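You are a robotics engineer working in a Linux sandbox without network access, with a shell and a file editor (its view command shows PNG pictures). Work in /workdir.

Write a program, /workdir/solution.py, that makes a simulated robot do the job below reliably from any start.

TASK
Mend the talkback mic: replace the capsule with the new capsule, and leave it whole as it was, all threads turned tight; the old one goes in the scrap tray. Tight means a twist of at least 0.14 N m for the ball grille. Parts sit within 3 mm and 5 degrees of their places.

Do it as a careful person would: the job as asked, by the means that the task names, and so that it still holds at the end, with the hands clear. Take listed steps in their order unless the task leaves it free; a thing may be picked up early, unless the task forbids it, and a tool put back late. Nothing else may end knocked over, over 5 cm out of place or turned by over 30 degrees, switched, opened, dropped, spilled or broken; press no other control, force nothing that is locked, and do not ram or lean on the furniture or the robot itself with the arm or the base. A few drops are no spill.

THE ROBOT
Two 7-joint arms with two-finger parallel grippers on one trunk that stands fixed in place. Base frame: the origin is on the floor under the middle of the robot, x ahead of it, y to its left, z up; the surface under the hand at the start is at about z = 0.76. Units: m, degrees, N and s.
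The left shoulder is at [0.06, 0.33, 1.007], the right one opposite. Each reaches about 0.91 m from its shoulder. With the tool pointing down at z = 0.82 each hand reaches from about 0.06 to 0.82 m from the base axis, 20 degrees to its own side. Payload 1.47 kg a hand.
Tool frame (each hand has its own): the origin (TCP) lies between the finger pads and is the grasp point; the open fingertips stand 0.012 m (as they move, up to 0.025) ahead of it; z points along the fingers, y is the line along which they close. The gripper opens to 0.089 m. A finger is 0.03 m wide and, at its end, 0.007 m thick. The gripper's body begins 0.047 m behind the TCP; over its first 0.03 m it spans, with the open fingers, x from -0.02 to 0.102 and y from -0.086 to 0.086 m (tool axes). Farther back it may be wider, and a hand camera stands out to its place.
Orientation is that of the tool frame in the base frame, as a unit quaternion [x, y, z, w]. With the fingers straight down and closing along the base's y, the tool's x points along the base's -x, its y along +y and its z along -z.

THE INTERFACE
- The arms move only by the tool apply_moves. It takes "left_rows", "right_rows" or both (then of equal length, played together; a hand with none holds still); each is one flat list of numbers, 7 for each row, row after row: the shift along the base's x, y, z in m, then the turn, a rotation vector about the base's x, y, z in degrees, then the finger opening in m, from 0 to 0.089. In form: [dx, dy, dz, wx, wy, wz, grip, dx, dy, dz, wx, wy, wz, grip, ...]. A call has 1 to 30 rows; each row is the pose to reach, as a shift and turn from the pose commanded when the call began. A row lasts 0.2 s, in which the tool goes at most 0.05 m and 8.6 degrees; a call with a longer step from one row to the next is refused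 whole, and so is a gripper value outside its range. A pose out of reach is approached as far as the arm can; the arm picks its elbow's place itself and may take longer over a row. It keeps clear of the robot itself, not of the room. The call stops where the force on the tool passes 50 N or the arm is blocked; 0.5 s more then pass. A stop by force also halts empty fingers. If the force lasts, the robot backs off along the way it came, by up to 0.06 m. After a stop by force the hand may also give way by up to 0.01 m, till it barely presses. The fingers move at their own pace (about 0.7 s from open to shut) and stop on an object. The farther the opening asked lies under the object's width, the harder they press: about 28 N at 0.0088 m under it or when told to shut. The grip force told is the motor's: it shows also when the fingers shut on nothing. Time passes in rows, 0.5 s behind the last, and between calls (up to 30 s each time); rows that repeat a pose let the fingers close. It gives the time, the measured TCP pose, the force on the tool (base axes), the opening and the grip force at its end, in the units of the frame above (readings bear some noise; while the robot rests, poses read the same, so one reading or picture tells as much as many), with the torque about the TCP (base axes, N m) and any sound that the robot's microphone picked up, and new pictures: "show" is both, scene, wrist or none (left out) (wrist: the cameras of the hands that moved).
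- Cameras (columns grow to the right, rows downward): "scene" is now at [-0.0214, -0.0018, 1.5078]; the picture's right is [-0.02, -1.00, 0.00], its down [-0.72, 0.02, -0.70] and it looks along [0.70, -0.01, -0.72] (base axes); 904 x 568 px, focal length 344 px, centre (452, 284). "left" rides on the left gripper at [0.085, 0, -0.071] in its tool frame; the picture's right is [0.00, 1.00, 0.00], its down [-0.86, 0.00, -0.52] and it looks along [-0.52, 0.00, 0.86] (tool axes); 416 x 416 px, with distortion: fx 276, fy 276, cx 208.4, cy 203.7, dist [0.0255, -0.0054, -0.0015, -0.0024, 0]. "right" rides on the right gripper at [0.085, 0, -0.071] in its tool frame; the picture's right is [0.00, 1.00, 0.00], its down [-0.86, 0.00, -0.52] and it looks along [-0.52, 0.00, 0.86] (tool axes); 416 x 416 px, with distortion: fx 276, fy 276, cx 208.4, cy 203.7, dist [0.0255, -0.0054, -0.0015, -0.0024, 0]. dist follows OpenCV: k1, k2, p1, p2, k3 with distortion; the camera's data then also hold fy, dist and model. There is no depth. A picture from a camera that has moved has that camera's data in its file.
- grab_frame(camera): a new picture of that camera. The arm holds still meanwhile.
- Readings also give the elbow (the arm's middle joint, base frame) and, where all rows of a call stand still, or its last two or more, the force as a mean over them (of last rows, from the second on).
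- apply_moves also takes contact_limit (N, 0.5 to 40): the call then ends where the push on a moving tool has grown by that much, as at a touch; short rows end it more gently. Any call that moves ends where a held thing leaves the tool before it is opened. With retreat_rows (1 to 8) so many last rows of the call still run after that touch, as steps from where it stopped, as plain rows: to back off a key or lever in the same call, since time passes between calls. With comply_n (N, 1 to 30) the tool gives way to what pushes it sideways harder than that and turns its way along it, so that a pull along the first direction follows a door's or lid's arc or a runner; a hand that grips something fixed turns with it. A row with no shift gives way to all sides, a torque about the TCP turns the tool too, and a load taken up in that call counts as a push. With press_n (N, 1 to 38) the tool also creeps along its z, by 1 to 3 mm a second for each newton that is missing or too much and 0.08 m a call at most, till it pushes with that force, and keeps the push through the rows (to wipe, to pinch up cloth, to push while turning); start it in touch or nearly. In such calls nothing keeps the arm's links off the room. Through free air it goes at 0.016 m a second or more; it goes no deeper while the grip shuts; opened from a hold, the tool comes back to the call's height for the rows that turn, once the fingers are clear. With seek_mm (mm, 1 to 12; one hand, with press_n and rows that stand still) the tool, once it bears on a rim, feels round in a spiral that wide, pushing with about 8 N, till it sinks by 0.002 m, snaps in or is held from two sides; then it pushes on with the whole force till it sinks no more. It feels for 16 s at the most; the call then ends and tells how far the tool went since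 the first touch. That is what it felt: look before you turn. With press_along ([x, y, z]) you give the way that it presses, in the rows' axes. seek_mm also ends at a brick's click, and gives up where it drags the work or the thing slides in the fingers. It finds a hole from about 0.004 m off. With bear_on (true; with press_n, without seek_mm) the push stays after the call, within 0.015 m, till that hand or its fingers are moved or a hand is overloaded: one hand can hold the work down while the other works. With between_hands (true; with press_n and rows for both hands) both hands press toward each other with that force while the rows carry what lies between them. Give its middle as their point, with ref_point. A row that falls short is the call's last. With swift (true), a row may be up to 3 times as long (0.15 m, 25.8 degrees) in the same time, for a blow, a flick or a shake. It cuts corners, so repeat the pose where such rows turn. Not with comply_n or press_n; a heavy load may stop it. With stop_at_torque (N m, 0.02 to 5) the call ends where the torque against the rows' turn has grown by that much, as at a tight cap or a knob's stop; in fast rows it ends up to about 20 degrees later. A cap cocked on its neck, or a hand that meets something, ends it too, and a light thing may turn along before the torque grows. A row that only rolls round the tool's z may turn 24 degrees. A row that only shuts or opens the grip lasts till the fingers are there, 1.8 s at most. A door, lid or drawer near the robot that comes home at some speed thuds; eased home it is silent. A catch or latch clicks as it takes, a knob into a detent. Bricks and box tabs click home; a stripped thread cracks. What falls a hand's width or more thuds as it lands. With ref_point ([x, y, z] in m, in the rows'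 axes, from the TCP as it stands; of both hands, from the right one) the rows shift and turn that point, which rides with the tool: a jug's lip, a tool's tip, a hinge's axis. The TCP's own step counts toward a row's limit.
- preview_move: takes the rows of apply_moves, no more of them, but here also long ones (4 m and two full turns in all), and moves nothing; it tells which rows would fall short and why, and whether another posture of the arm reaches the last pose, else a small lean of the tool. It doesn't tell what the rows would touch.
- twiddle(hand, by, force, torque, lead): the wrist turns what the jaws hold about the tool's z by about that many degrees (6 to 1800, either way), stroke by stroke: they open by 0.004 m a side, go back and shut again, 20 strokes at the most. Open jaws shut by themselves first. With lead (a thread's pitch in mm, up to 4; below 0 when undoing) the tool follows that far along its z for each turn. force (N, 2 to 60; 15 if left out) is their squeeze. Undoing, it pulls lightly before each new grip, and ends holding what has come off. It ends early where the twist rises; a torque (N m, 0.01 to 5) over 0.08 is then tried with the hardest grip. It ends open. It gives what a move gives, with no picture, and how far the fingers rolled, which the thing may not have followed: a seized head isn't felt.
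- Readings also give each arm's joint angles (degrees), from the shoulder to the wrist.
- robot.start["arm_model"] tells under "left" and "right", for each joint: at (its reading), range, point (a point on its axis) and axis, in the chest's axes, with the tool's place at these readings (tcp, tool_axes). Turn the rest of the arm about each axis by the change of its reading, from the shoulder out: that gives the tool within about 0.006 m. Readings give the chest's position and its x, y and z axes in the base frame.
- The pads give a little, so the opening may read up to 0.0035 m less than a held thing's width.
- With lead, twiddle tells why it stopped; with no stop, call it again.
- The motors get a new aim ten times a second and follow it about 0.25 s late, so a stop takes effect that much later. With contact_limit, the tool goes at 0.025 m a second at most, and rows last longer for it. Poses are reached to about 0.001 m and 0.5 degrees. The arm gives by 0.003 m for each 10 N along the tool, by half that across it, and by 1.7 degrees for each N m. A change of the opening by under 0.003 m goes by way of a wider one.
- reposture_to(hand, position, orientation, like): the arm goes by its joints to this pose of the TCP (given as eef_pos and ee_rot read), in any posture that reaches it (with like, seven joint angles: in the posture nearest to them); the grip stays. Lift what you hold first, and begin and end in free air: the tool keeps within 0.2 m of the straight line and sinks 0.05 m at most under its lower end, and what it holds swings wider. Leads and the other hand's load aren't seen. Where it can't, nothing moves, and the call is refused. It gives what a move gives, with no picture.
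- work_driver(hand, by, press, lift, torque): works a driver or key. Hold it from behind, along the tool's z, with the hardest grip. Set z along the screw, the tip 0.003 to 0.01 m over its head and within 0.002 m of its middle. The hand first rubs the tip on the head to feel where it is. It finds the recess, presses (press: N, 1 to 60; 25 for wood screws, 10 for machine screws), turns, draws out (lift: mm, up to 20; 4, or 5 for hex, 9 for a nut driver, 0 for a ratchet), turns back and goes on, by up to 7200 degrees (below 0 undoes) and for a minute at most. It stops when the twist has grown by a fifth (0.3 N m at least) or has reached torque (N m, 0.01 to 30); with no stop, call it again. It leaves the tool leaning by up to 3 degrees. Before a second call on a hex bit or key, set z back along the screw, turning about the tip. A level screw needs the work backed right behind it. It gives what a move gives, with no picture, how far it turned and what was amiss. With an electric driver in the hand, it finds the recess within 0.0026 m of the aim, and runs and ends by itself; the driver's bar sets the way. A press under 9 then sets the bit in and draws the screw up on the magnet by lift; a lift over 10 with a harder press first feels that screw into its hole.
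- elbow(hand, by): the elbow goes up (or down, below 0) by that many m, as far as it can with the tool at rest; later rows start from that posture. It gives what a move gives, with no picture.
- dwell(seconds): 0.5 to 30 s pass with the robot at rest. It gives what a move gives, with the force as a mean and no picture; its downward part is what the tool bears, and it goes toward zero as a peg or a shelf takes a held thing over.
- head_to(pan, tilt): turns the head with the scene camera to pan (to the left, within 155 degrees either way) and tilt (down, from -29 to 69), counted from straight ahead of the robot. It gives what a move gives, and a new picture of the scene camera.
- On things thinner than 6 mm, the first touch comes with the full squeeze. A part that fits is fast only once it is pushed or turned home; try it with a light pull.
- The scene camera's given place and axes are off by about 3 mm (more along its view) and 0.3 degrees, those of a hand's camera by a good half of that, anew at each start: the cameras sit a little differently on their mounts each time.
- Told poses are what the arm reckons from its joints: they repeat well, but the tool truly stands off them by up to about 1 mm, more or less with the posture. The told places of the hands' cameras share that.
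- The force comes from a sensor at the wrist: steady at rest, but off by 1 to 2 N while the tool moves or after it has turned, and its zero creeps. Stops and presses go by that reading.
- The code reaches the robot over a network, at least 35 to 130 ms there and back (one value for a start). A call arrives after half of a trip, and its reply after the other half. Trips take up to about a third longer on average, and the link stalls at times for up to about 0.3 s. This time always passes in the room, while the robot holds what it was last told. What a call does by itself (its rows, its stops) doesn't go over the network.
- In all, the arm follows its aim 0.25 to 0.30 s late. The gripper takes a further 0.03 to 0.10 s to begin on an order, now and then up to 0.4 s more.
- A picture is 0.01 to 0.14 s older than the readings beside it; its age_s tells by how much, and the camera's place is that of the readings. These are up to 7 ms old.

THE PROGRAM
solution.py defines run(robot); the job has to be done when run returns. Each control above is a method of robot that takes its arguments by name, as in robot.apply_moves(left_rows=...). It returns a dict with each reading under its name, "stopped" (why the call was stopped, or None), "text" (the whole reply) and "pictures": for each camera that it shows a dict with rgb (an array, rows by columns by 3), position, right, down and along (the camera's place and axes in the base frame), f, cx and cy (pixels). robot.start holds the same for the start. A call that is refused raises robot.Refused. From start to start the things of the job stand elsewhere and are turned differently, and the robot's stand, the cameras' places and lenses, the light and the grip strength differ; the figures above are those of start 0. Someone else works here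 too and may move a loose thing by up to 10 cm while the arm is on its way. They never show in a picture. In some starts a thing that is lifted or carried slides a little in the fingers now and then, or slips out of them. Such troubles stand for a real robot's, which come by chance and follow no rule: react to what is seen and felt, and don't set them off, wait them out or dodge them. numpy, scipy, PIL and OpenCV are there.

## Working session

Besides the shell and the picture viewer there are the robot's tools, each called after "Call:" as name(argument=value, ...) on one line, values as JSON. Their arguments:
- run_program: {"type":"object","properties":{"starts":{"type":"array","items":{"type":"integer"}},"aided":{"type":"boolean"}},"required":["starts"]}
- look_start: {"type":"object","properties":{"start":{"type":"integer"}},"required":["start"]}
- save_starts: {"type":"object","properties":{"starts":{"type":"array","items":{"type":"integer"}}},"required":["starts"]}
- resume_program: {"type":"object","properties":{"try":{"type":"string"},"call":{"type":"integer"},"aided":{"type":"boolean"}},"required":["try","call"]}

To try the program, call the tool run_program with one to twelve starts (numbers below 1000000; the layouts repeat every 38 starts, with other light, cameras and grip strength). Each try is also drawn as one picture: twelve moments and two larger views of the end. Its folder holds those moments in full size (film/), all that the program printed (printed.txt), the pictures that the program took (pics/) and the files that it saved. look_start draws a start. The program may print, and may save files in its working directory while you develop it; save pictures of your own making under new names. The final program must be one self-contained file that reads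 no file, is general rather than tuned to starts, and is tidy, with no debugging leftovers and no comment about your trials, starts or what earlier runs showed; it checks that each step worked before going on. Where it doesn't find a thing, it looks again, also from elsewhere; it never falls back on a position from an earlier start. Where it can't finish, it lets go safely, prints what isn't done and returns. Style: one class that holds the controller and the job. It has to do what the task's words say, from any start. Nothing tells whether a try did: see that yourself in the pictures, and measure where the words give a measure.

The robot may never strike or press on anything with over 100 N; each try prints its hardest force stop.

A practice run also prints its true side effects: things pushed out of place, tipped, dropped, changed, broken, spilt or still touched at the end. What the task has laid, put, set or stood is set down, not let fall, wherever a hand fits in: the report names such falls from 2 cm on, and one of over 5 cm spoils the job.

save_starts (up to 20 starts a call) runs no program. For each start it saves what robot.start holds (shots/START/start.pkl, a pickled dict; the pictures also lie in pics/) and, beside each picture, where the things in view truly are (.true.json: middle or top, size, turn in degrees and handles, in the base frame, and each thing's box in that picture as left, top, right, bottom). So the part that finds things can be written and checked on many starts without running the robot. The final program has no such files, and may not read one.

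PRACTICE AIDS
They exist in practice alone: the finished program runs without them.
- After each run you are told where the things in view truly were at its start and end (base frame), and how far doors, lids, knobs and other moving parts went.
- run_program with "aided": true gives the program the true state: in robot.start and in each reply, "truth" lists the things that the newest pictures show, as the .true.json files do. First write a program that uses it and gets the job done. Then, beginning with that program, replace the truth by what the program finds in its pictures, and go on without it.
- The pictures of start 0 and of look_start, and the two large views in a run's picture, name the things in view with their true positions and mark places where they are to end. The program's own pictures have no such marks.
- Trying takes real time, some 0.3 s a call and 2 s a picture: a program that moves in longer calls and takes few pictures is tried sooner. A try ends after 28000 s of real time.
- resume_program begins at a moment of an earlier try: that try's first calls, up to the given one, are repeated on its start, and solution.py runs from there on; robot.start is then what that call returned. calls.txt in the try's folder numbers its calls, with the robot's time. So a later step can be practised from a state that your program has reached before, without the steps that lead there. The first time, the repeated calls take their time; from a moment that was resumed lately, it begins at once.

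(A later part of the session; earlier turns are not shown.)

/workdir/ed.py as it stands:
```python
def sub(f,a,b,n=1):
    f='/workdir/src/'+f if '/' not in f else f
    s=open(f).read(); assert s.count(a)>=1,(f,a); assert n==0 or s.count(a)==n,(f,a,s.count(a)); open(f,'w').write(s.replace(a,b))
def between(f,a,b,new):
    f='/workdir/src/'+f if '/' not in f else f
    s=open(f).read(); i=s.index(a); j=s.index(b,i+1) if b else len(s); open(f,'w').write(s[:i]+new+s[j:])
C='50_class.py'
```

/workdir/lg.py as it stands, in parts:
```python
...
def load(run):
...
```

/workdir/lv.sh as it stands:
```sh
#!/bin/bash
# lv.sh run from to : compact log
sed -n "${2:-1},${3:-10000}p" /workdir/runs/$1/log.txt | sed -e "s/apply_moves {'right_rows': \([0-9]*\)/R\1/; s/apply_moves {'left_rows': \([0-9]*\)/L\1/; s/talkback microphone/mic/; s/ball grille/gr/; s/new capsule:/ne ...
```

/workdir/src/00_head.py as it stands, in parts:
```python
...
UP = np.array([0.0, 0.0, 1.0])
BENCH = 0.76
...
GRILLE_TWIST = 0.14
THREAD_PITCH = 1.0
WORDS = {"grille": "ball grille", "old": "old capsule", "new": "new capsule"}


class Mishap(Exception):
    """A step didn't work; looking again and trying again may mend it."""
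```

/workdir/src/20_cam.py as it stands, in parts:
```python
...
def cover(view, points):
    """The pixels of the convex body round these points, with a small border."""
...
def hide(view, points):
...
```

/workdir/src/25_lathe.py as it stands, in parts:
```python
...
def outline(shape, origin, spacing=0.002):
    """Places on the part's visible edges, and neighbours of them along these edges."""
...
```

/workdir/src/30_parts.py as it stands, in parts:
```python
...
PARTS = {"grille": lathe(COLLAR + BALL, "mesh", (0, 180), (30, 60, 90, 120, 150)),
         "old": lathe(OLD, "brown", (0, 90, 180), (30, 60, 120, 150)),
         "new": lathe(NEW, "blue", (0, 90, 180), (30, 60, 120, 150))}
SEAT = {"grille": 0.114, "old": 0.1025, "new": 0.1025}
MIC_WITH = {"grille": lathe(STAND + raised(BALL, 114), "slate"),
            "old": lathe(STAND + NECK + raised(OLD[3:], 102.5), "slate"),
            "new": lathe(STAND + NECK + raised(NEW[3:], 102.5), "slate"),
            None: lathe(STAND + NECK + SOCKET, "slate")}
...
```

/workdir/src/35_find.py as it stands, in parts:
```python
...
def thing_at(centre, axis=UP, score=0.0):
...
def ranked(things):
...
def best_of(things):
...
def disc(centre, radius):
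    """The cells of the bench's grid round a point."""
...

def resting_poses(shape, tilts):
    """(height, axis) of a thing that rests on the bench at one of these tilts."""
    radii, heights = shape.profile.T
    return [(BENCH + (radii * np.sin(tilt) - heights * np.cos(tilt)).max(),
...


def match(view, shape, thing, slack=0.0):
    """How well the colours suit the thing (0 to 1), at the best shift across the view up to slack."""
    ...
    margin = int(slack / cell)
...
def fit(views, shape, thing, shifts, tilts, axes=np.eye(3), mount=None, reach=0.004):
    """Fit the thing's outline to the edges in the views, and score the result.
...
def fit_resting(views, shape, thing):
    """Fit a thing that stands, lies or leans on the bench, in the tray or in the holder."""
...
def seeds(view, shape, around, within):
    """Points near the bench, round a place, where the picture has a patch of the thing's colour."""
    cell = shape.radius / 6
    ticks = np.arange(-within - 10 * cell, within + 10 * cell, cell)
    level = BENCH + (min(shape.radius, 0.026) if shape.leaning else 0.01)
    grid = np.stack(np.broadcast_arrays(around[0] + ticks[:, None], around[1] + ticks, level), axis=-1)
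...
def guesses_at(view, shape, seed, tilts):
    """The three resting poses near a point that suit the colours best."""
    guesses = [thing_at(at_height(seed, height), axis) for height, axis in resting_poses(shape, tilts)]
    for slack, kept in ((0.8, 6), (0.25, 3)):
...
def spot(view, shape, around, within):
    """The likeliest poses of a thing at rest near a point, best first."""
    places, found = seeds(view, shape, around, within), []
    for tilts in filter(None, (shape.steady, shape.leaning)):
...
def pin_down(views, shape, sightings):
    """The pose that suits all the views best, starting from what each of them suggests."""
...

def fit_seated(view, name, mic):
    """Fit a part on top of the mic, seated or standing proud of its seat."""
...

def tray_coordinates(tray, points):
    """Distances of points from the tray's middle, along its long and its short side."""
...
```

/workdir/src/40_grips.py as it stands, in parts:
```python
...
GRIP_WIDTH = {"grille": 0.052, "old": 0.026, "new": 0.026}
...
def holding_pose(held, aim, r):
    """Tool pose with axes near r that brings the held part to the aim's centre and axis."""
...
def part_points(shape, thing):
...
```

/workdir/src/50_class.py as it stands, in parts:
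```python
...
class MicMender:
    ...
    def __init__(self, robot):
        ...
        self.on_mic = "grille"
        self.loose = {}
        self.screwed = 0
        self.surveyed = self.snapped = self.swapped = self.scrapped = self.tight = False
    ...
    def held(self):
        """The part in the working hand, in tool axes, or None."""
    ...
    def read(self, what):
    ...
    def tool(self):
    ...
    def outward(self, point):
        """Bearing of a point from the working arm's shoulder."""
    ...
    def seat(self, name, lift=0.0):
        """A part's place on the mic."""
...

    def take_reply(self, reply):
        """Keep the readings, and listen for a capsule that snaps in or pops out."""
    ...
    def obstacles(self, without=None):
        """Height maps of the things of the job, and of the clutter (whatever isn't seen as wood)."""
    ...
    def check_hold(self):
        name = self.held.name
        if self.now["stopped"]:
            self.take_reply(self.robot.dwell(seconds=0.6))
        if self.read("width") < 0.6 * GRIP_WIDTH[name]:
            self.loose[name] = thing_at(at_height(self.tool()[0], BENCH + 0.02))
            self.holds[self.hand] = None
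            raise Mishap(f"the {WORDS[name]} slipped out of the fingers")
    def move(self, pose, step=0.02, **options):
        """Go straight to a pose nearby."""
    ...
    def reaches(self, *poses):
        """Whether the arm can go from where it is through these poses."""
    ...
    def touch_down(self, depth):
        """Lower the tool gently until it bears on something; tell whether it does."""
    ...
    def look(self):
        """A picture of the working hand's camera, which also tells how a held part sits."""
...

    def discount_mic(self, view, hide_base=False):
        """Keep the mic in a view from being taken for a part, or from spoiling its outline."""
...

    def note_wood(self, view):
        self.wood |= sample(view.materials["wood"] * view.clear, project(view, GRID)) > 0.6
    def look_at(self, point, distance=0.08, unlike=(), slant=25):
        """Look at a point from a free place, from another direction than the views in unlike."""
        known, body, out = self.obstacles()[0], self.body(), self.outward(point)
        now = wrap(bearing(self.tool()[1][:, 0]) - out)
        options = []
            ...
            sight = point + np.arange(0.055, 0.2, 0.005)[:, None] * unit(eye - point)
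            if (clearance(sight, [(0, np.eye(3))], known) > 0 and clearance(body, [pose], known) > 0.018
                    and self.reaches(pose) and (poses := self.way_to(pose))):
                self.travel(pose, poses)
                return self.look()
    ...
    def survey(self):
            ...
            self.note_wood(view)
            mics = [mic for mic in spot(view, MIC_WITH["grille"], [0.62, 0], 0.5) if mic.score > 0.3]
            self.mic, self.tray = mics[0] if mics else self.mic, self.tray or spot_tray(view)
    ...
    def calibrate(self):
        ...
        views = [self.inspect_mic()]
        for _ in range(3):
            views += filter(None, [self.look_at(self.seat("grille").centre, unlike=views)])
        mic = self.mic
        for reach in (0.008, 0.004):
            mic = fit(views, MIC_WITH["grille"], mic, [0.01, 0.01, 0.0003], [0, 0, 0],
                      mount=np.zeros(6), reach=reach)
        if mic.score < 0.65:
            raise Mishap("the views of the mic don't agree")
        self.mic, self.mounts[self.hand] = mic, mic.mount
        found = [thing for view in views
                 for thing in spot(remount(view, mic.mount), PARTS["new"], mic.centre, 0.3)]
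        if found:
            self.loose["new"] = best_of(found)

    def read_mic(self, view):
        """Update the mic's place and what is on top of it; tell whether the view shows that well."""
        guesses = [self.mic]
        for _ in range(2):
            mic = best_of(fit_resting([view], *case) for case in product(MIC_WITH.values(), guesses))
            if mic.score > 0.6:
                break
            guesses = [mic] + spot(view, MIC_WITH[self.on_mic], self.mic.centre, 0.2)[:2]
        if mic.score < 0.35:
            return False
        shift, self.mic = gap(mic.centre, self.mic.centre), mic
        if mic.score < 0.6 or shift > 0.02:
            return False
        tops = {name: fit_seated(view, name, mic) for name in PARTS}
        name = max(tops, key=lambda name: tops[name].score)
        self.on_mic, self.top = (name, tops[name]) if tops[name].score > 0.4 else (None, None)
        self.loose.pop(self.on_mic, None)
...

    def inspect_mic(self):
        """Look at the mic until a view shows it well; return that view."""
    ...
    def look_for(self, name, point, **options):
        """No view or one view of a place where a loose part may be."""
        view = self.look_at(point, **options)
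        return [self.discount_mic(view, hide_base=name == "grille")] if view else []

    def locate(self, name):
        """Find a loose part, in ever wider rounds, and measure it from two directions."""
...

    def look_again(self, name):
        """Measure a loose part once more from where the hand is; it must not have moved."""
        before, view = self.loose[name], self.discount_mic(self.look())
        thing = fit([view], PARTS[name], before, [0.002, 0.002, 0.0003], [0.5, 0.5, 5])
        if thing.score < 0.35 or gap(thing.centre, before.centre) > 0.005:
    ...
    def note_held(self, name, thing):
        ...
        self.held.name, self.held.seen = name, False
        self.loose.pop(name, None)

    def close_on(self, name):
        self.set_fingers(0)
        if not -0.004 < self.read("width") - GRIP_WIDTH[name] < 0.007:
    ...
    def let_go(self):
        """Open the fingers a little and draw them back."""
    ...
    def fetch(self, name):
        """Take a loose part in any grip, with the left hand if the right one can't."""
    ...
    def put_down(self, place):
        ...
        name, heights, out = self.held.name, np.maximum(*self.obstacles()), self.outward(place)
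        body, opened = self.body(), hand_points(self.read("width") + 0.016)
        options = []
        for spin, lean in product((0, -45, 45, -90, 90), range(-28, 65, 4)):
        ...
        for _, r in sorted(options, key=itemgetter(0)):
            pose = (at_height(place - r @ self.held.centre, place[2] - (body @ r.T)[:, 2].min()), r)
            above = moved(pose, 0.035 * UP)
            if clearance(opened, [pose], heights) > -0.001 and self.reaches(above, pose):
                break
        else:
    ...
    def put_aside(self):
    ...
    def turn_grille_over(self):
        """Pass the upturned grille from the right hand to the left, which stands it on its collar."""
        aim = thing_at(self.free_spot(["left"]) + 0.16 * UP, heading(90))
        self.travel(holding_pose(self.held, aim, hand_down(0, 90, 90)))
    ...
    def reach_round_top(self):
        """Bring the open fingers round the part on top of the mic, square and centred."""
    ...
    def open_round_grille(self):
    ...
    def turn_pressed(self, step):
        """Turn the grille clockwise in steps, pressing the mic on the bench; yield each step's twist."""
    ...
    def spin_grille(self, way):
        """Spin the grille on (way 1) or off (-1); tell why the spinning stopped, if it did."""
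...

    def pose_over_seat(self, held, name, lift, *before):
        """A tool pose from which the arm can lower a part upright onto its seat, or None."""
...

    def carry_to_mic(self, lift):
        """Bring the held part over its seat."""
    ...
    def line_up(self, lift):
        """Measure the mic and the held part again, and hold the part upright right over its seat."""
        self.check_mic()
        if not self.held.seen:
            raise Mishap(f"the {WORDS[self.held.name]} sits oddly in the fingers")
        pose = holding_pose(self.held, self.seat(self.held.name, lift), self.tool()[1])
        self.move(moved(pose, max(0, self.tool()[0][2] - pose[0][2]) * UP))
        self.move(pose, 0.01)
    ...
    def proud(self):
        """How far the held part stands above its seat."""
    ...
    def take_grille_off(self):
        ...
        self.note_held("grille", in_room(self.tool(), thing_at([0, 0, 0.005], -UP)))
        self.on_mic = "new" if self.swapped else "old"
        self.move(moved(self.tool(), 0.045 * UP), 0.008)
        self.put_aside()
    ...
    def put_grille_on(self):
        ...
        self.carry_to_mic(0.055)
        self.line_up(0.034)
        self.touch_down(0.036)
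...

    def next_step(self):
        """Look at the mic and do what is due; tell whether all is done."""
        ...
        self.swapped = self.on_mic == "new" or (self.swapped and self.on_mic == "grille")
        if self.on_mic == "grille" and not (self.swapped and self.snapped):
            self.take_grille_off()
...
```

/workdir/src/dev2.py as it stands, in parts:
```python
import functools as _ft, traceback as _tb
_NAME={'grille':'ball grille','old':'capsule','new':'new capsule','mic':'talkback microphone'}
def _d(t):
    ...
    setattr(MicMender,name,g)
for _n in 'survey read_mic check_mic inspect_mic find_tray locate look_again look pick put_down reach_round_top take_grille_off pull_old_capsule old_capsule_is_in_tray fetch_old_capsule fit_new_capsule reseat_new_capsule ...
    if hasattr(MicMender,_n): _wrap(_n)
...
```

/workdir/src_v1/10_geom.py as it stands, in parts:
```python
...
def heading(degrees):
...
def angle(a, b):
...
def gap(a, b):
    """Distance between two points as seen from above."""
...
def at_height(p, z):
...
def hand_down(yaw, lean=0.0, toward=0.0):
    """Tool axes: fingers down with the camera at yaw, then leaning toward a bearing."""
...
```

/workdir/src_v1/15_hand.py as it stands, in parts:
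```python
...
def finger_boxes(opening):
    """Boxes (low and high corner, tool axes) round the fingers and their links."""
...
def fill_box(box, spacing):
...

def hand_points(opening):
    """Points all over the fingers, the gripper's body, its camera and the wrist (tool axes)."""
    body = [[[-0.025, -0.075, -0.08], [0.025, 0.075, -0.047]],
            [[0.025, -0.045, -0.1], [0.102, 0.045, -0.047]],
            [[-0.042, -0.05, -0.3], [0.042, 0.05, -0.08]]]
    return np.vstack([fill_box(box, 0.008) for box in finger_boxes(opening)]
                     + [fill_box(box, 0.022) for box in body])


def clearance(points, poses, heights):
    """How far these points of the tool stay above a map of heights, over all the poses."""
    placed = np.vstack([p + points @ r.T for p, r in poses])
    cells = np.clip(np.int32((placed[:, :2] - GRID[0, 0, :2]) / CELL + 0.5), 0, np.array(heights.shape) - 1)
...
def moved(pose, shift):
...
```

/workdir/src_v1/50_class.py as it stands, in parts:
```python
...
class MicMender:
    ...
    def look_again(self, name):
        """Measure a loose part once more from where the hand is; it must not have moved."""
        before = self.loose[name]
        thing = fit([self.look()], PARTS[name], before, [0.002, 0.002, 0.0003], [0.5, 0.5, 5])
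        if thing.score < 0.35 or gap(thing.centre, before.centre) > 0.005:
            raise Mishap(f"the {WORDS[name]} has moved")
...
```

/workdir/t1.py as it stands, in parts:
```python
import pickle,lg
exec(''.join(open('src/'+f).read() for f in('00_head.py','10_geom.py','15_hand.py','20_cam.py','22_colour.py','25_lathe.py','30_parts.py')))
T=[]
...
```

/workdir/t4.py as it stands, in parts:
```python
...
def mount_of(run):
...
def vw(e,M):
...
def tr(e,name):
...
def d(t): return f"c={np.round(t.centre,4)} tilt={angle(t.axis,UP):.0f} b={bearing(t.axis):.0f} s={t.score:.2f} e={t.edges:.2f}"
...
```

View /workdir/v/a.png

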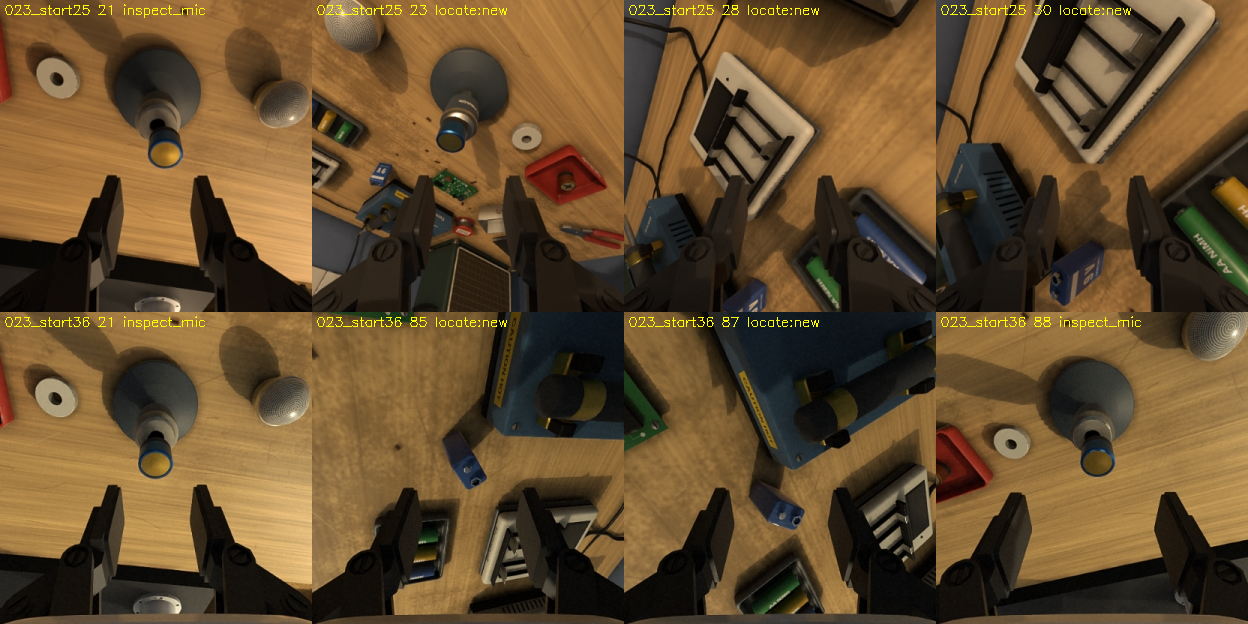

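```bash
cd /workdir && ./lv.sh 023_start25 316 350 250 | sed 's/ capsule:[^ ]*//; s/ gr:[^ ]*//; s/hardest press of[^]]*//; s/ T=[^ ]*//'; grep -n "pic.*locate" runs/023_start25/log.txt | sed -n '29,40p' | cut -c1-90
```

```text
 mic True c=[0.6349,-0.1794,0.7599] a=[0.0,0.0,1.0] s=0.87 e=0.96 None None
#226 R14} t=526.0 p=[0.6207,-0.1828,0.8982] F=[-0.2,2.7,0.2] w=0.0256 J=[28,48,-15,133,3,-87,11] [']
 >> line_up
#227 pic 70 right check_mic new:[0.635,-0.18,0.887]/-138.0/1 mic:[0.635,-0.18,0.808]/-90.0/0
 held True c=[-0.0103,0.0004,0.015] a=[1.0,-0.0,-0.02] room c=[0.635,-0.1794,0.8875] a=[0.01,0.0,1.0]
 check_mic c=[0.6351,-0.1791,0.7598] a=[0.0,0.0,1.0]
#228 R2} t=527.4 p=[0.6209,-0.1828,0.8981] F=[-0.3,2.6,0.2] w=0.0256 J=[28,48,-15,132,3,-88,11] [']
#229 R3} t=528.6 p=[0.62,-0.1828,0.887] F=[-0.5,2.6,0.4] w=0.0256 J=[28,50,-14,131,4,-89,11] [']
#230 R2} t=529.6 p=[0.621,-0.1826,0.8869] F=[-0.3,2.7,0.3] w=0.0256 J=[28,50,-15,131,3,-89,11] [']
#231 R6,'contact_limit': 4} t=531.5 p=[0.6207,-0.1828,0.8742] F=[-0.3,-0.2,1.1] w=0.0256 J=[28,53,-14,130,4,-90,11] ['the right wrist leant on something,up to 21 N','
#232 dwell {'seconds': 0.6} t=532.7 p=[0.6207,-0.1827,0.8741] F=[-0.16,-0.24,1.7] w=0.0256 J=[28,53,-14,130,4,-90,11] [']
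 >> push_home
#233 R9,'press_n': 12,'press_along': [0,0,-1]} t=534.7 p=[0.62,-0.1832,0.886] F=[-0.65,-0.17,-0.01] w=0.0256 J=[28,51,-14,131,4,-90,11] ['the right wrist leant on something,up to 58 N','
#234 dwell {'seconds': 0.6} t=535.9 p=[0.62,-0.1832,0.8859] F=[-0.03,-0.01,-0.41] w=0.0256 J=[28,51,-14,131,4,-90,11] [']
 pushed False 0.013
#235 R4} t=537.3 p=[0.6201,-0.1829,0.8982] F=[-0.1,-0.1,-0.4] w=0.0256 J=[28,49,-14,132,3,-89,11] [']
 >> line_up
#236 pic 71 right check_mic new:[0.635,-0.18,0.888]/-138.0/0 mic:[0.635,-0.18,0.808]/-90.0/0
 held True c=[-0.0104,0.0004,0.0152] a=[1.0,0.0,-0.03] room c=[0.6348,-0.1794,0.8877] a=[-0.02,-0.0,1.0]
 check_mic c=[0.6351,-0.1792,0.7597] a=[0.0,0.0,1.0]
#237 R2} t=538.7 p=[0.6202,-0.1829,0.898] F=[-0.1,-0.1,-0.6] w=0.0256 J=[28,48,-14,133,3,-88,11] [']
#238 R3} t=540.0 p=[0.6215,-0.1819,0.8874] F=[-0.1,0.0,-0.2] w=0.0256 J=[28,50,-14,132,3,-88,10] [']
#239 R2} t=541.0 p=[0.6203,-0.1831,0.8863] F=[-0.1,0.1,-0.3] w=0.0256 J=[27,50,-14,132,2,-89,11] [']
#240 R6,'contact_limit': 4} t=543.0 p=[0.6206,-0.1829,0.8733] F=[-1.0,-0.1,0.8] w=0.0256 J=[27,53,-14,130,3,-90,11] ['heard: snap','
#241 dwell {'seconds': 0.6} t=544.2 p=[0.6206,-0.1829,0.8733] F=[-0.16,0.21,-0.54] w=0.0256 J=[27,53,-14,130,3,-90,11] [']
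 >> push_home
 pushed True 0.0002
#242 R4} t=545.8 p=[0.6207,-0.1831,0.8738] F=[-0.08,0.04,-0.06] w=0.042 J=[27,53,-14,130,3,-90,11] [']
#243 R4} t=547.0 p=[0.5905,-0.19,0.8732] F=[0.1,0.0,-0.1] w=0.0423 J=[34,54,-21,135,5,-95,17] ['the right wrist leant on something,up to 32 N','
 >> next_step
 >> inspect_mic
#244 R21} t=552.2 p=[0.621,-0.1743,0.9442] F=[0.3,-2.8,-0.4] w=0.042 J=[-11,26,33,90,-15,68,40] ['the right wrist leant on something,up to 18 N','
#245 pic 72 right inspect_mic new:[0.635,-0.18,0.863]/-137.0/0 mic:[0.635,-0.18,0.808]/-90.0/0
 mic True c=[0.6348,-0.1793,0.7597] a=[0.0,0.0,1.0] s=0.81 e=0.91 new c=[0.6355,-0.1797,0.8639] a=[0.01,-0.01,1.0] s=0.69 e=0.89
 >> put_grille_on
183:#137 pic 48 right locate:new new capsule:[0.627, -0.188, 0.871]/-99.0/0 ball grille:[0
185:#139 pic 49 right locate:new new capsule:[0.627, -0.188, 0.871]/-99.0/0 ball grille:[0
199:#146 pic 51 right locate:new new capsule:[0.627, -0.188, 0.871]/-99.0/0 ball grille:[0
201:#148 pic 52 right locate:new new capsule:[0.627, -0.188, 0.871]/-99.0/0 ball grille:[0
203:#150 pic 53 right locate:new new capsule:[0.757, -0.273, 0.773]/28.0/90 ball grille:[0
205:#152 pic 54 right locate:new new capsule:[0.757, -0.273, 0.773]/28.0/90 ball grille:[0
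207:#154 pic 55 right locate:new new capsule:[0.757, -0.273, 0.773]/28.0/90 ball grille:[0
209:#156 pic 56 right locate:new new capsule:[0.757, -0.273, 0.773]/28.0/90 ball grille:[0
297:#213 pic 65 right locate:new new capsule:[0.55, -0.293, 0.773]/-85.0/90 ball grille:[0
299:#215 pic 66 right locate:new new capsule:[0.55, -0.293, 0.773]/-85.0/90 ball grille:[0
353:#247 pic 73 right locate:grille new capsule:[0.635, -0.18, 0.863]/-137.0/0 ball grille
355:#249 pic 74 right locate:grille new capsule:[0.635, -0.18, 0.863]/-137.0/0 ball grille
```

```bash
cd /workdir && rm -rf src_v2 && cp -r src src_v2 && python - <<'E'
from ed import *
G='10_geom.py'; H='15_hand.py'; F='35_find.py'
between(H,'def hand_points','def clearance','''def hand_points(opening):
    """Points all over the fingers, the gripper's body, its camera and wherever the wrist may be."""
    body = [[[-0.025, -0.075, -0.08], [0.025, 0.075, -0.047]],
            [[0.025, -0.045, -0.1], [0.102, 0.045, -0.047]],
            [[-0.042, -0.05, -0.2], [0.042, 0.05, -0.08]]]
    wrist = [radius * heading(a) + z * UP for a in range(0, 360, 12)
             for radius, z in ((0.076, -0.19), (0.115, -0.21), (0.135, -0.247), (0.115, -0.285))]
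    return np.vstack([fill_box(box, 0.008) for box in finger_boxes(opening)]
                     + [fill_box(box, 0.022) for box in body] + wrist)


''')
sub('00_head.py','THREAD_PITCH = 1.0\n','THREAD_PITCH = 1.0\nLEAST_THREAD = 850\n')
sub('30_parts.py','SEAT = {','NECK_TOP = 0.096\nSEAT = {')
between(F,'def resting_poses','def match','''def floor_under(point):
    """Height of what bears a loose part at a point: the bench, or the top of the mic's neck."""
    return BENCH + NECK_TOP * (point[2] > BENCH + 0.08)


def resting_poses(shape, tilts):
    """(height over the floor, axis) of a thing that rests at one of these tilts."""
    radii, heights = shape.profile.T
    return [((radii * np.sin(tilt) - heights * np.cos(tilt)).max(),
             np.cos(tilt) * UP + np.sin(tilt) * heading(yaw))
            for tilt in np.radians(tilts) for yaw in np.linspace(0, 360, int(1 + 11.5 * np.sin(tilt)), False)]


''')
sub(F,'"""Points near the bench, round a place, where','"""Points near the floor, round a place, where')
sub(F,'level = BENCH + (min(','level = floor_under(around) + (min(')
sub(F,'''    guesses = [thing_at(at_height(seed, height), axis) for height, axis in resting_poses(shape, tilts)]''',
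'''    guesses = [thing_at(at_height(seed, floor_under(seed) + height), axis)
               for height, axis in resting_poses(shape, tilts)]''')
between(F,'def fit_seated','def tray_coordinates','''def fit_on_top(view, name, mic, anyhow):
    """Fit a part on top of the mic: in or over its seat, or, if anyhow, also perched in any way."""
    guesses = [thing_at(mic.centre + (SEAT[name] + proud) * UP) for proud in (0, 0.004, 0.008)]
    things = [fit([view], PARTS[name], guess, [0.0015, 0.0015, 0.003], [4, 4, 0]) for guess in guesses]
    return best_of(things + (spot(view, PARTS[name], guesses[0].centre, 0.025) if anyhow else []))


''')
sub(C,'[0.62, 0], 0.5)','[0.62, 0, BENCH], 0.5)')
sub(C,'        self.loose = {}\n','        self.loose, self.lost = {}, {}\n')
sub(C,'            self.loose[name] = thing_at(at_height(self.tool()[0], BENCH + 0.02))\n','            self.lost[name] = self.tool()[0]\n')
between(C,'    def discount_mic','    def note_wood','''    def discount_mic(self, view, point, hide_base=False):
        """Keep the mic in a view from being taken for a part at a point, or from spoiling its outline."""
        points = part_points(MIC_WITH[self.on_mic], self.mic)
        low = points[:, 2] < floor_under(point) + 0.03
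        view.materials["ground"][cover(view, points[low])] = 1
        if not low.all():
            hide(view, points[~low])
            if hide_base:
                hide(view, points[low])
        return view

''')
sub(C,'self.discount_mic(view, hide_base=name == "grille")','self.discount_mic(view, point, hide_base=name == "grille")')
sub(C,'''        before, view = self.loose[name], self.discount_mic(self.look())
''','''        before = self.loose[name]
        view = self.discount_mic(self.look(), before.centre)
''')
sub(C,'''        known, body, out = self.obstacles()[0], self.body(), self.outward(point)
''','''        (known, clutter), body, out = self.obstacles(), self.body(), self.outward(point)
''')
sub(C,'''            if (clearance(sight, [(0, np.eye(3))], known) > 0 and clearance(body, [pose], known) > 0.018
                    and self.reaches(pose)''','''            if (clearance(sight, [(0, np.eye(3))], known) > 0
                    and clearance(body, [pose], np.maximum(known, clutter)) > 0.018
                    and self.reaches(pose)''')
between(C,'        tops = {name: fit_seated','    def inspect_mic','''        self.read_top(view)
        return True

    def read_top(self, view):
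        """Note which part sits on the mic; one that is perched askew on it counts as loose."""
        tops = {name: fit_on_top(view, name, self.mic, name in self.lost) for name in PARTS}
        name = max(tops, key=lambda name: tops[name].score)
        self.loose.pop(self.perched(), None)
        self.on_mic, self.top = None, tops[name]
        if self.top.score < 0.4:
            return
        if gap(self.top.centre, self.mic.centre) < 0.004 and angle(self.top.axis, UP) < 8:
            self.on_mic = name
            self.loose.pop(name, None)
        else:
            self.on_mic = self.capsule_inside() if name == "grille" else None
            self.loose[name] = self.top

''')
sub(C,'''    def take_reply(self''','''    def capsule_inside(self):
        return "new" if self.swapped else "old"

    def perched(self):
        """The name of a part that rests loose on top of the mic, or None."""
        return next((name for name, thing in self.loose.items() if floor_under(thing.centre) > BENCH), None)

    def take_reply(self''')
between(C,'    def locate(self','    def look_again','''    def measure(self, name, point):
        """Measure a loose part near a point from two directions; return it (or None) and the views."""
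        shape, views = PARTS[name], self.look_for(name, point)
        sightings = [spot(view, shape, point, 0.04) for view in views]
        if not any(thing.score > 0.3 for things in sightings for thing in things):
            return None, views
        views += self.look_for(name, sightings[0][0].centre, unlike=views)
        sightings += [spot(view, shape, sightings[0][0].centre, 0.03) for view in views[1:]]
        thing = pin_down(views, shape, sightings)
        return thing if thing.score > 0.5 else None, views

    def locate(self, name):
        """Find a loose part: follow the best lead, or look round in ever wider rings."""
        leads = [thing_at(self.loose[name].centre, score=1)] if name in self.loose else []
        last = at_height(leads[0].centre if leads else self.lost.get(name, self.mic.centre), BENCH + 0.015)
        places = [thing_at(last + radius * heading(a), score=promise)
                  for radius, step, promise in ((0, 360, 0.55), (0.16, 72, 0.45), (0.34, 36, 0.36))
                  for a in range(0, 360, step) if self.bench[disc(last + radius * heading(a), 0.02)].any()]
        tried = []
        for _ in range(32):
            leads = [lead for lead in ranked(leads)
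                     if sum(gap(lead.centre, point) < 0.02 for point in tried) < 1 + (lead.score > 0.5)]
            if leads and not (places and places[0].score > leads[0].score):
                tried.append(point := leads.pop(0).centre)
                thing, views = self.measure(name, point)
                if thing:
                    self.loose[name] = thing
                    return thing
            elif places:
                views = self.look_for(name, point := places.pop(0).centre, distance=0.2, slant=0)
            else:
                break
            leads += [thing_at(thing.centre, score=thing.score - gap(thing.centre, last) / 4)
                      for view in views[-1:] for thing in spot(view, PARTS[name], at_height(point, BENCH), 0.25)
                      if thing.score > 0.33 and self.bench[disc(thing.centre, 0.01)].any()]
        raise Mishap(f"the {WORDS[name]} isn't in sight")

''')
sub(C,'''        self.loose.pop(name, None)

    def close_on''','''        self.loose.pop(name, None)
        self.lost.pop(name, None)

    def close_on''')
sub(C,'''        body, opened = self.body(), hand_points(self.read("width") + 0.016)
''','''        front, opened = self.body(), hand_points(self.read("width") + 0.016)
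        front = front[front[:, 2] > -0.03]
''')
sub(C,"place[2] - (body @ r.T)[:, 2].min()), r)","place[2] - (front @ r.T)[:, 2].min()), r)")
sub(C,'''            if clearance(opened, [pose], heights) > -0.001 and self.reaches(above, pose):
''','''            if (clearance(opened, [pose], heights) > -0.001 and self.reaches(above, pose)
                    and clearance(opened[opened[:, 2] < -0.045], [pose], heights) > 0.015):
''')
sub(C,'+ 0.16 * UP, heading(90))','+ 0.24 * UP, heading(90))')
between(C,'    def pose_over_seat','    def carry_to_mic','''    def has_room_at_mic(self, name, pose):
        """Whether the hand, opened round a seated part, stays off the mic and well above the bench."""
        heights = np.maximum(self.obstacles(without=self.on_mic)[0], 0.05)
        return clearance(hand_points(GRIP_WIDTH[name] + 0.016), [pose], heights) > -0.001

    def pose_over_seat(self, held, name, lift, *before):
        """A tool pose from which the arm can lower a part upright onto its seat, or None."""
        for spin in sorted(range(-180, 180, 30), key=abs):
            pose = holding_pose(held, self.seat(name), hand_down(self.outward(self.mic.centre) + spin))
            over = moved(pose, lift * UP)
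            if self.has_room_at_mic(name, pose) and self.reaches(*before, over, pose):
                return over
        return None

''')
between(C,'''        if not self.held.seen:''','        self.move(moved(pose, max(0,','''        name = self.held.name
        pose = holding_pose(self.held, self.seat(name, lift), self.tool()[1])
        if not self.held.seen or not self.has_room_at_mic(name, moved(pose, -lift * UP)):
            raise Mishap(f"the {WORDS[name]} sits oddly in the fingers")
''')
sub(C,'''        self.on_mic = "new" if self.swapped else "old"
        self.move(moved(self.tool(), 0.045''','''        self.on_mic, self.screwed = self.capsule_inside(), 0
        self.move(moved(self.tool(), 0.045''')
between(C,'''        self.line_up(0.034)''','    def next_step','''        for _ in range(3):
            self.line_up(0.034)
            self.touch_down(0.036)
            if self.proud() < 0.007:
                break
            self.move(moved(self.tool(), (0.055 - self.proud()) * UP), 0.008)
        else:
            raise Mishap("the grille didn't go over the capsule")
        self.on_mic = "grille"
        self.let_go()

    def screw_grille_tight(self):
        self.reach_round_top()
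        runs_home = "rose" in self.spin_grille(1) and self.screwed > LEAST_THREAD
        self.open_round_grille()
        if not runs_home:
            self.let_go()
            self.take_grille_off()
            raise Mishap("the grille's thread didn't take")
        self.tight = any(twist > 1.5 * GRILLE_TWIST for twist in self.turn_pressed(5))
        self.let_go()
        if not self.tight:
            raise Mishap("the grille isn't tight yet")

    def clear_top(self, name):
        self.locate(name)
        self.fetch(name)
        self.put_aside()

''')
sub(C,'''        if self.on_mic == "grille" and not (self.swapped and self.snapped):''','''        if name := self.perched():
            self.clear_top(name)
        elif self.on_mic == "grille" and not (self.swapped and self.snapped):''')
sub('dev2.py',"fetch turn_grille_over'","fetch turn_grille_over clear_top'")
E
./mk.sh && cat > t11.py <<'E'
from t6 import *
import glob
def tmic(e):
    for t in e['truth'] or []:
        if t['name']=='talkback microphone' and 'centre' in t: return t
rows=[]
for rd in sorted(glob.glob('runs/02[23]_start*')):
    run=rd[5:]; L=load(run); M=mount_of(run)
    for i,e in enumerate(L):
        if e['tag']!='inspect_mic' or not tmic(e) or e['state']['right_gripper_force']>5: continue
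        v,pose=vw(e,M); c=np.array(tmic(e)['centre']); c[2]=BENCH
        mic=best_of(fit_resting([v],s,thing_at(c)) for s in MIC_WITH.values())
        on=[n for n in ('grille','new','old') if tr(e,n) and gap(tr(e,n)['centre'],c)<0.03 and tr(e,n)['centre'][2]>0.85]
        if not on: on=[None]
        tops={n:fit_on_top(v,n,mic,True) for n in PARTS}; n=max(tops,key=lambda n:tops[n].score); t=tops[n]
        rows.append((on[0],n,t.score,gap(t.centre,mic.centre)*1000,angle(t.axis,UP),run,i,t.centre[2]))
import collections
for k in ('grille','new','old',None):
    R=[r for r in rows if r[0]==k]; print(k,len(R),collections.Counter(r[1] for r in R))
    for j,sg in ((2,1 if k else -1),(3,-1),(4,-1)): print('   ',[(round(float(r[j]),2),r[5][2:].replace('_start',':'),r[6]) for r in sorted(R,key=lambda r:sg*r[j])[:7]])
E
python t11.py
```

```text
1578 solution.py
grille 96 Counter({'grille': 96})
    [(0.64, '2:17', 5), (0.64, '2:37', 5), (0.65, '2:7', 5), (0.65, '2:31', 32), (0.66, '3:30', 1), (0.67, '2:31', 29), (0.67, '2:37', 1)]
    [(2.58, '3:36', 5), (1.96, '3:22', 39), (1.93, '3:22', 1), (1.85, '3:32', 1), (1.83, '2:27', 32), (1.77, '3:33', 44), (1.69, '3:23', 5)]
    [(8.54, '2:37', 32), (8.36, '3:36', 5), (7.9, '3:22', 39), (6.79, '2:27', 32), (5.0, '2:14', 32), (4.63, '3:32', 1), (4.37, '3:22', 1)]
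new 37 Counter({'new': 37})
    [(0.14, '3:25', 21), (0.16, '3:36', 45), (0.17, '3:36', 22), (0.18, '3:36', 74), (0.22, '3:36', 21), (0.25, '3:36', 88), (0.65, '2:31', 22)]
    [(10.37, '3:25', 50), (6.68, '3:36', 74), (5.19, '3:36', 45), (5.05, '3:36', 22), (4.93, '3:36', 21), (2.32, '3:36', 88), (1.73, '3:25', 21)]
    [(23.66, '3:36', 21), (14.57, '3:25', 21), (12.83, '3:36', 88), (9.64, '3:36', 22), (9.05, '3:36', 74), (8.41, '3:36', 45), (3.17, '3:30', 36)]
old 25 Counter({'old': 25})
    [(0.66, '2:37', 9), (0.67, '2:7', 9), (0.68, '2:27', 9), (0.68, '3:23', 9), (0.68, '3:24', 9), (0.7, '3:28', 9), (0.7, '3:20', 9)]
    [(0.7, '3:24', 9), (0.6, '3:22', 8), (0.59, '2:7', 9), (0.55, '3:29', 9), (0.49, '2:27', 9), (0.48, '2:31', 9), (0.47, '2:26', 9)]
    [(2.52, '3:19', 9), (2.38, '3:30', 9), (2.28, '2:11', 9), (2.28, '2:26', 9), (2.25, '2:21', 9), (2.25, '2:31', 9), (2.22, '2:14', 9)]
None 30 Counter({'grille': 18, 'new': 12})
    [(0.66, '3:36', 15), (0.65, '2:26', 15), (0.65, '3:20', 15), (0.64, '3:29', 19), (0.64, '3:19', 15), (0.63, '3:32', 20), (0.63, '3:32', 15)]
    [(34.66, '3:24', 15), (34.43, '2:7', 15), (34.32, '2:27', 15), (34.28, '3:36', 15), (34.13, '3:29', 19), (33.91, '2:14', 15), (33.67, '2:34', 15)]
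    [(15.81, '3:33', 27), (13.28, '2:11', 15), (12.72, '3:28', 27), (11.41, '2:35', 15), (11.33, '3:25', 64), (10.05, '3:25', 15), (8.9, '3:33', 13)]
```

```bash
cd /workdir && cat > t12.py <<'E'
from t6 import *
run='023_start36'; L=load(run); M=mount_of(run); S=pickle.load(open(f'runs/{run}/state.pkl','rb')); sh=PARTS['new']
for i in (21,22,45):
    v,_=vw(L[i],M); c=np.array(tr(L[i],'new')['centre']); 
    print(i,'truth fit',d(fit_resting([v],sh,thing_at(c))), match(v,sh,thing_at(c))[0])
    sd=seeds(v,sh,S['mic'].centre+0.1025*UP,0.025); print(sd)
    for s in sd: print([d(g) for g in guesses_at(v,sh,s,sh.steady)])
E
python t12.py
```

```text
21 truth fit c=[ 0.5769 -0.2314  0.8714] tilt=1 b=-15 s=0.76 e=0.96 0.7599213719367981
[]
22 truth fit c=[ 0.5771 -0.2317  0.8715] tilt=1 b=-6 s=0.74 e=0.94 0.7604174017906189
[]
45 truth fit c=[ 0.5773 -0.2314  0.8719] tilt=1 b=-12 s=0.75 e=0.95 0.7516411542892456
[]
```

```bash
cd /workdir && python - <<'E'
from ed import *
F='35_find.py'
sub(F,'places, found = seeds(view, shape, around, within), []','places, found = [around, *seeds(view, shape, around, within)], []')
between(F,'def fit_on_top','def tray_coordinates','''def fit_on_top(view, name, mic, anyhow):
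    """Fit a part on top of the mic: in or over its seat, or, if anyhow, also perched in any way."""
    guesses = [thing_at(mic.centre + (SEAT[name] + proud) * UP) for proud in (0, 0.004, 0.008)]
    seated = best_of(fit([view], PARTS[name], guess, [0.001, 0.001, 0.003], [2, 2, 0]) for guess in guesses)
    perched = spot(view, PARTS[name], guesses[0].centre, 0.02) if anyhow and seated.score < 0.62 else []
    return best_of([seated] + [thing for thing in perched if gap(thing.centre, mic.centre) < 0.02])


''')
E
python t11.py
```

```text
grille 96 Counter({'grille': 96})
    [(0.63, '2:37', 5), (0.64, '2:7', 5), (0.64, '2:31', 32), (0.64, '2:17', 5), (0.66, '3:30', 1), (0.67, '2:37', 1), (0.67, '2:37', 29)]
    [(1.44, '3:36', 5), (1.43, '3:22', 1), (1.41, '3:23', 5), (1.37, '3:22', 39), (1.3, '3:32', 37), (1.29, '3:19', 42), (1.29, '3:32', 1)]
    [(5.83, '2:37', 32), (4.78, '2:27', 32), (4.47, '3:22', 39), (4.28, '2:14', 32), (4.17, '3:36', 5), (2.65, '3:32', 1), (2.55, '3:30', 47)]
new 37 Counter({'new': 37})
    [(0.65, '2:37', 22), (0.65, '2:31', 22), (0.66, '2:7', 22), (0.68, '3:23', 25), (0.69, '3:20', 22), (0.69, '2:11', 22), (0.69, '2:27', 22)]
    [(10.39, '3:25', 50), (10.35, '3:25', 21), (8.32, '3:36', 88), (8.08, '3:36', 22), (8.0, '3:36', 74), (7.96, '3:36', 45), (7.91, '3:36', 21)]
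    [(1.55, '3:24', 22), (1.52, '3:25', 72), (1.47, '3:30', 36), (1.43, '2:37', 22), (1.42, '2:11', 22), (1.41, '3:19', 35), (1.28, '3:22', 21)]
old 25 Counter({'old': 25})
    [(0.66, '2:37', 9), (0.67, '2:7', 9), (0.68, '3:23', 9), (0.68, '2:27', 9), (0.69, '3:24', 9), (0.7, '2:31', 9), (0.7, '3:28', 9)]
    [(0.72, '3:24', 9), (0.58, '2:7', 9), (0.53, '3:29', 9), (0.47, '2:31', 9), (0.43, '3:23', 9), (0.41, '3:32', 9), (0.39, '2:26', 9)]
    [(2.13, '2:26', 9), (2.07, '2:37', 9), (1.99, '2:11', 9), (1.97, '3:29', 9), (1.96, '3:24', 9), (1.92, '3:20', 9), (1.89, '3:19', 9)]
None 30 Counter({'new': 27, 'old': 2, 'grille': 1})
    [(0.37, '3:30', 29), (0.3, '2:17', 15), (0.29, '3:33', 13), (0.29, '3:33', 27), (0.29, '2:31', 15), (0.25, '3:24', 15), (0.23, '2:26', 15)]
    [(14.26, '2:14', 15), (14.12, '2:21', 15), (13.46, '2:37', 15), (9.33, '3:30', 29), (6.91, '2:9', 15), (6.25, '3:28', 15), (5.82, '3:36', 15)]
    [(175.64, '2:21', 15), (153.71, '2:14', 15), (153.24, '2:37', 15), (8.13, '3:32', 15), (7.28, '3:28', 27), (7.23, '3:29', 19), (7.14, '3:25', 64)]
```

```bash
cd /workdir && ls && wc -l src/*.py && cat mk.sh && cat inj.py 2>/dev/null || cat src/inj.py
```

```text
__pycache__
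base.py
col.py
e1.py
e10.py
e11.py
e2.py
e3.py
e4.py
e5.py
e6.py
e7.py
e8.py
e9.py
ed.py
exp.py
geo.py
geo2.pkl
geo2.py
inj.py
kin.py
lg.py
lib.py
lv.sh
mk.sh
mkexp.py
mont.py
ov.py
pics
runs
shots
show.py
sm.py
solution.py
src
src_v1
src_v2
start0
t1.py
t10.py
t11.py
t12.py
t2.py
t3.py
t4.py
t5.py
t6.py
t7.py
t8.py
t9.py
tab.py
v
vis0.py
   28 src/00_head.py
  127 src/10_geom.py
   45 src/15_hand.py
   72 src/20_cam.py
   28 src/22_colour.py
   73 src/25_lathe.py
   31 src/30_parts.py
  260 src/35_find.py
   52 src/40_grips.py
  798 src/50_class.py
   32 src/dev.py
   33 src/dev2.py
   38 src/x1.py
 1617 total
#!/bin/bash
# mk.sh [final | experiment.py]
cd /workdir
cat src/[0-9]*.py > solution.py
if [ "$1" != final ]; then cat src/dev.py src/dev2.py $1 >> solution.py; fi
python -m py_compile solution.py && wc -l solution.py

# ---- practice only: let the held part fall once, to exercise the recovery
import zlib as _z
_play=MicMender.play
def _inj_play(self,poses,**o):
    j=getattr(self,'inj',None)
    if j is None:
        g=np.random.default_rng(_z.crc32(self.robot.start['pictures']['scene']['rgb'].tobytes()) if 'scene' in (self.robot.start.get('pictures') or {}) else 1)
        j=self.inj=dict(zip(('name','phase'),INJ_KINDS[g.integers(len(INJ_KINDS))]),rows=int(g.integers(1,19)),done=False)
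        if 'INJ_SET' in globals(): j.update(INJ_SET)
        print('test drop:',j['name'],j['phase'],j['rows'])
    if self.held and not j['done'] and not o and self.held.name==j['name'] and self.swapped==j['phase'] and np.linalg.norm(poses[-1][0]-self.tool()[0])>0.003:
        if j['rows']<len(poses):
            j['done']=True; _play(self,poses[:j['rows']+1]); w=min(0.089,float(self.read('width'))+0.012)
            self.robot.say('** DROP at',self.tool()[0])
            self.robot.apply_moves(**{self.hand+'_rows':([0]*6+[w])*3+([0]*6+[0])*5})
            return _play(self,poses[j['rows']+1:] or poses[-1:])
        j['rows']-=len(poses)
    return _play(self,poses,**o)
MicMender.play=_inj_play
INJ_KINDS=[('grille',False),('old',False),('new',False),('new',False),('grille',True),('grille',True)]
```

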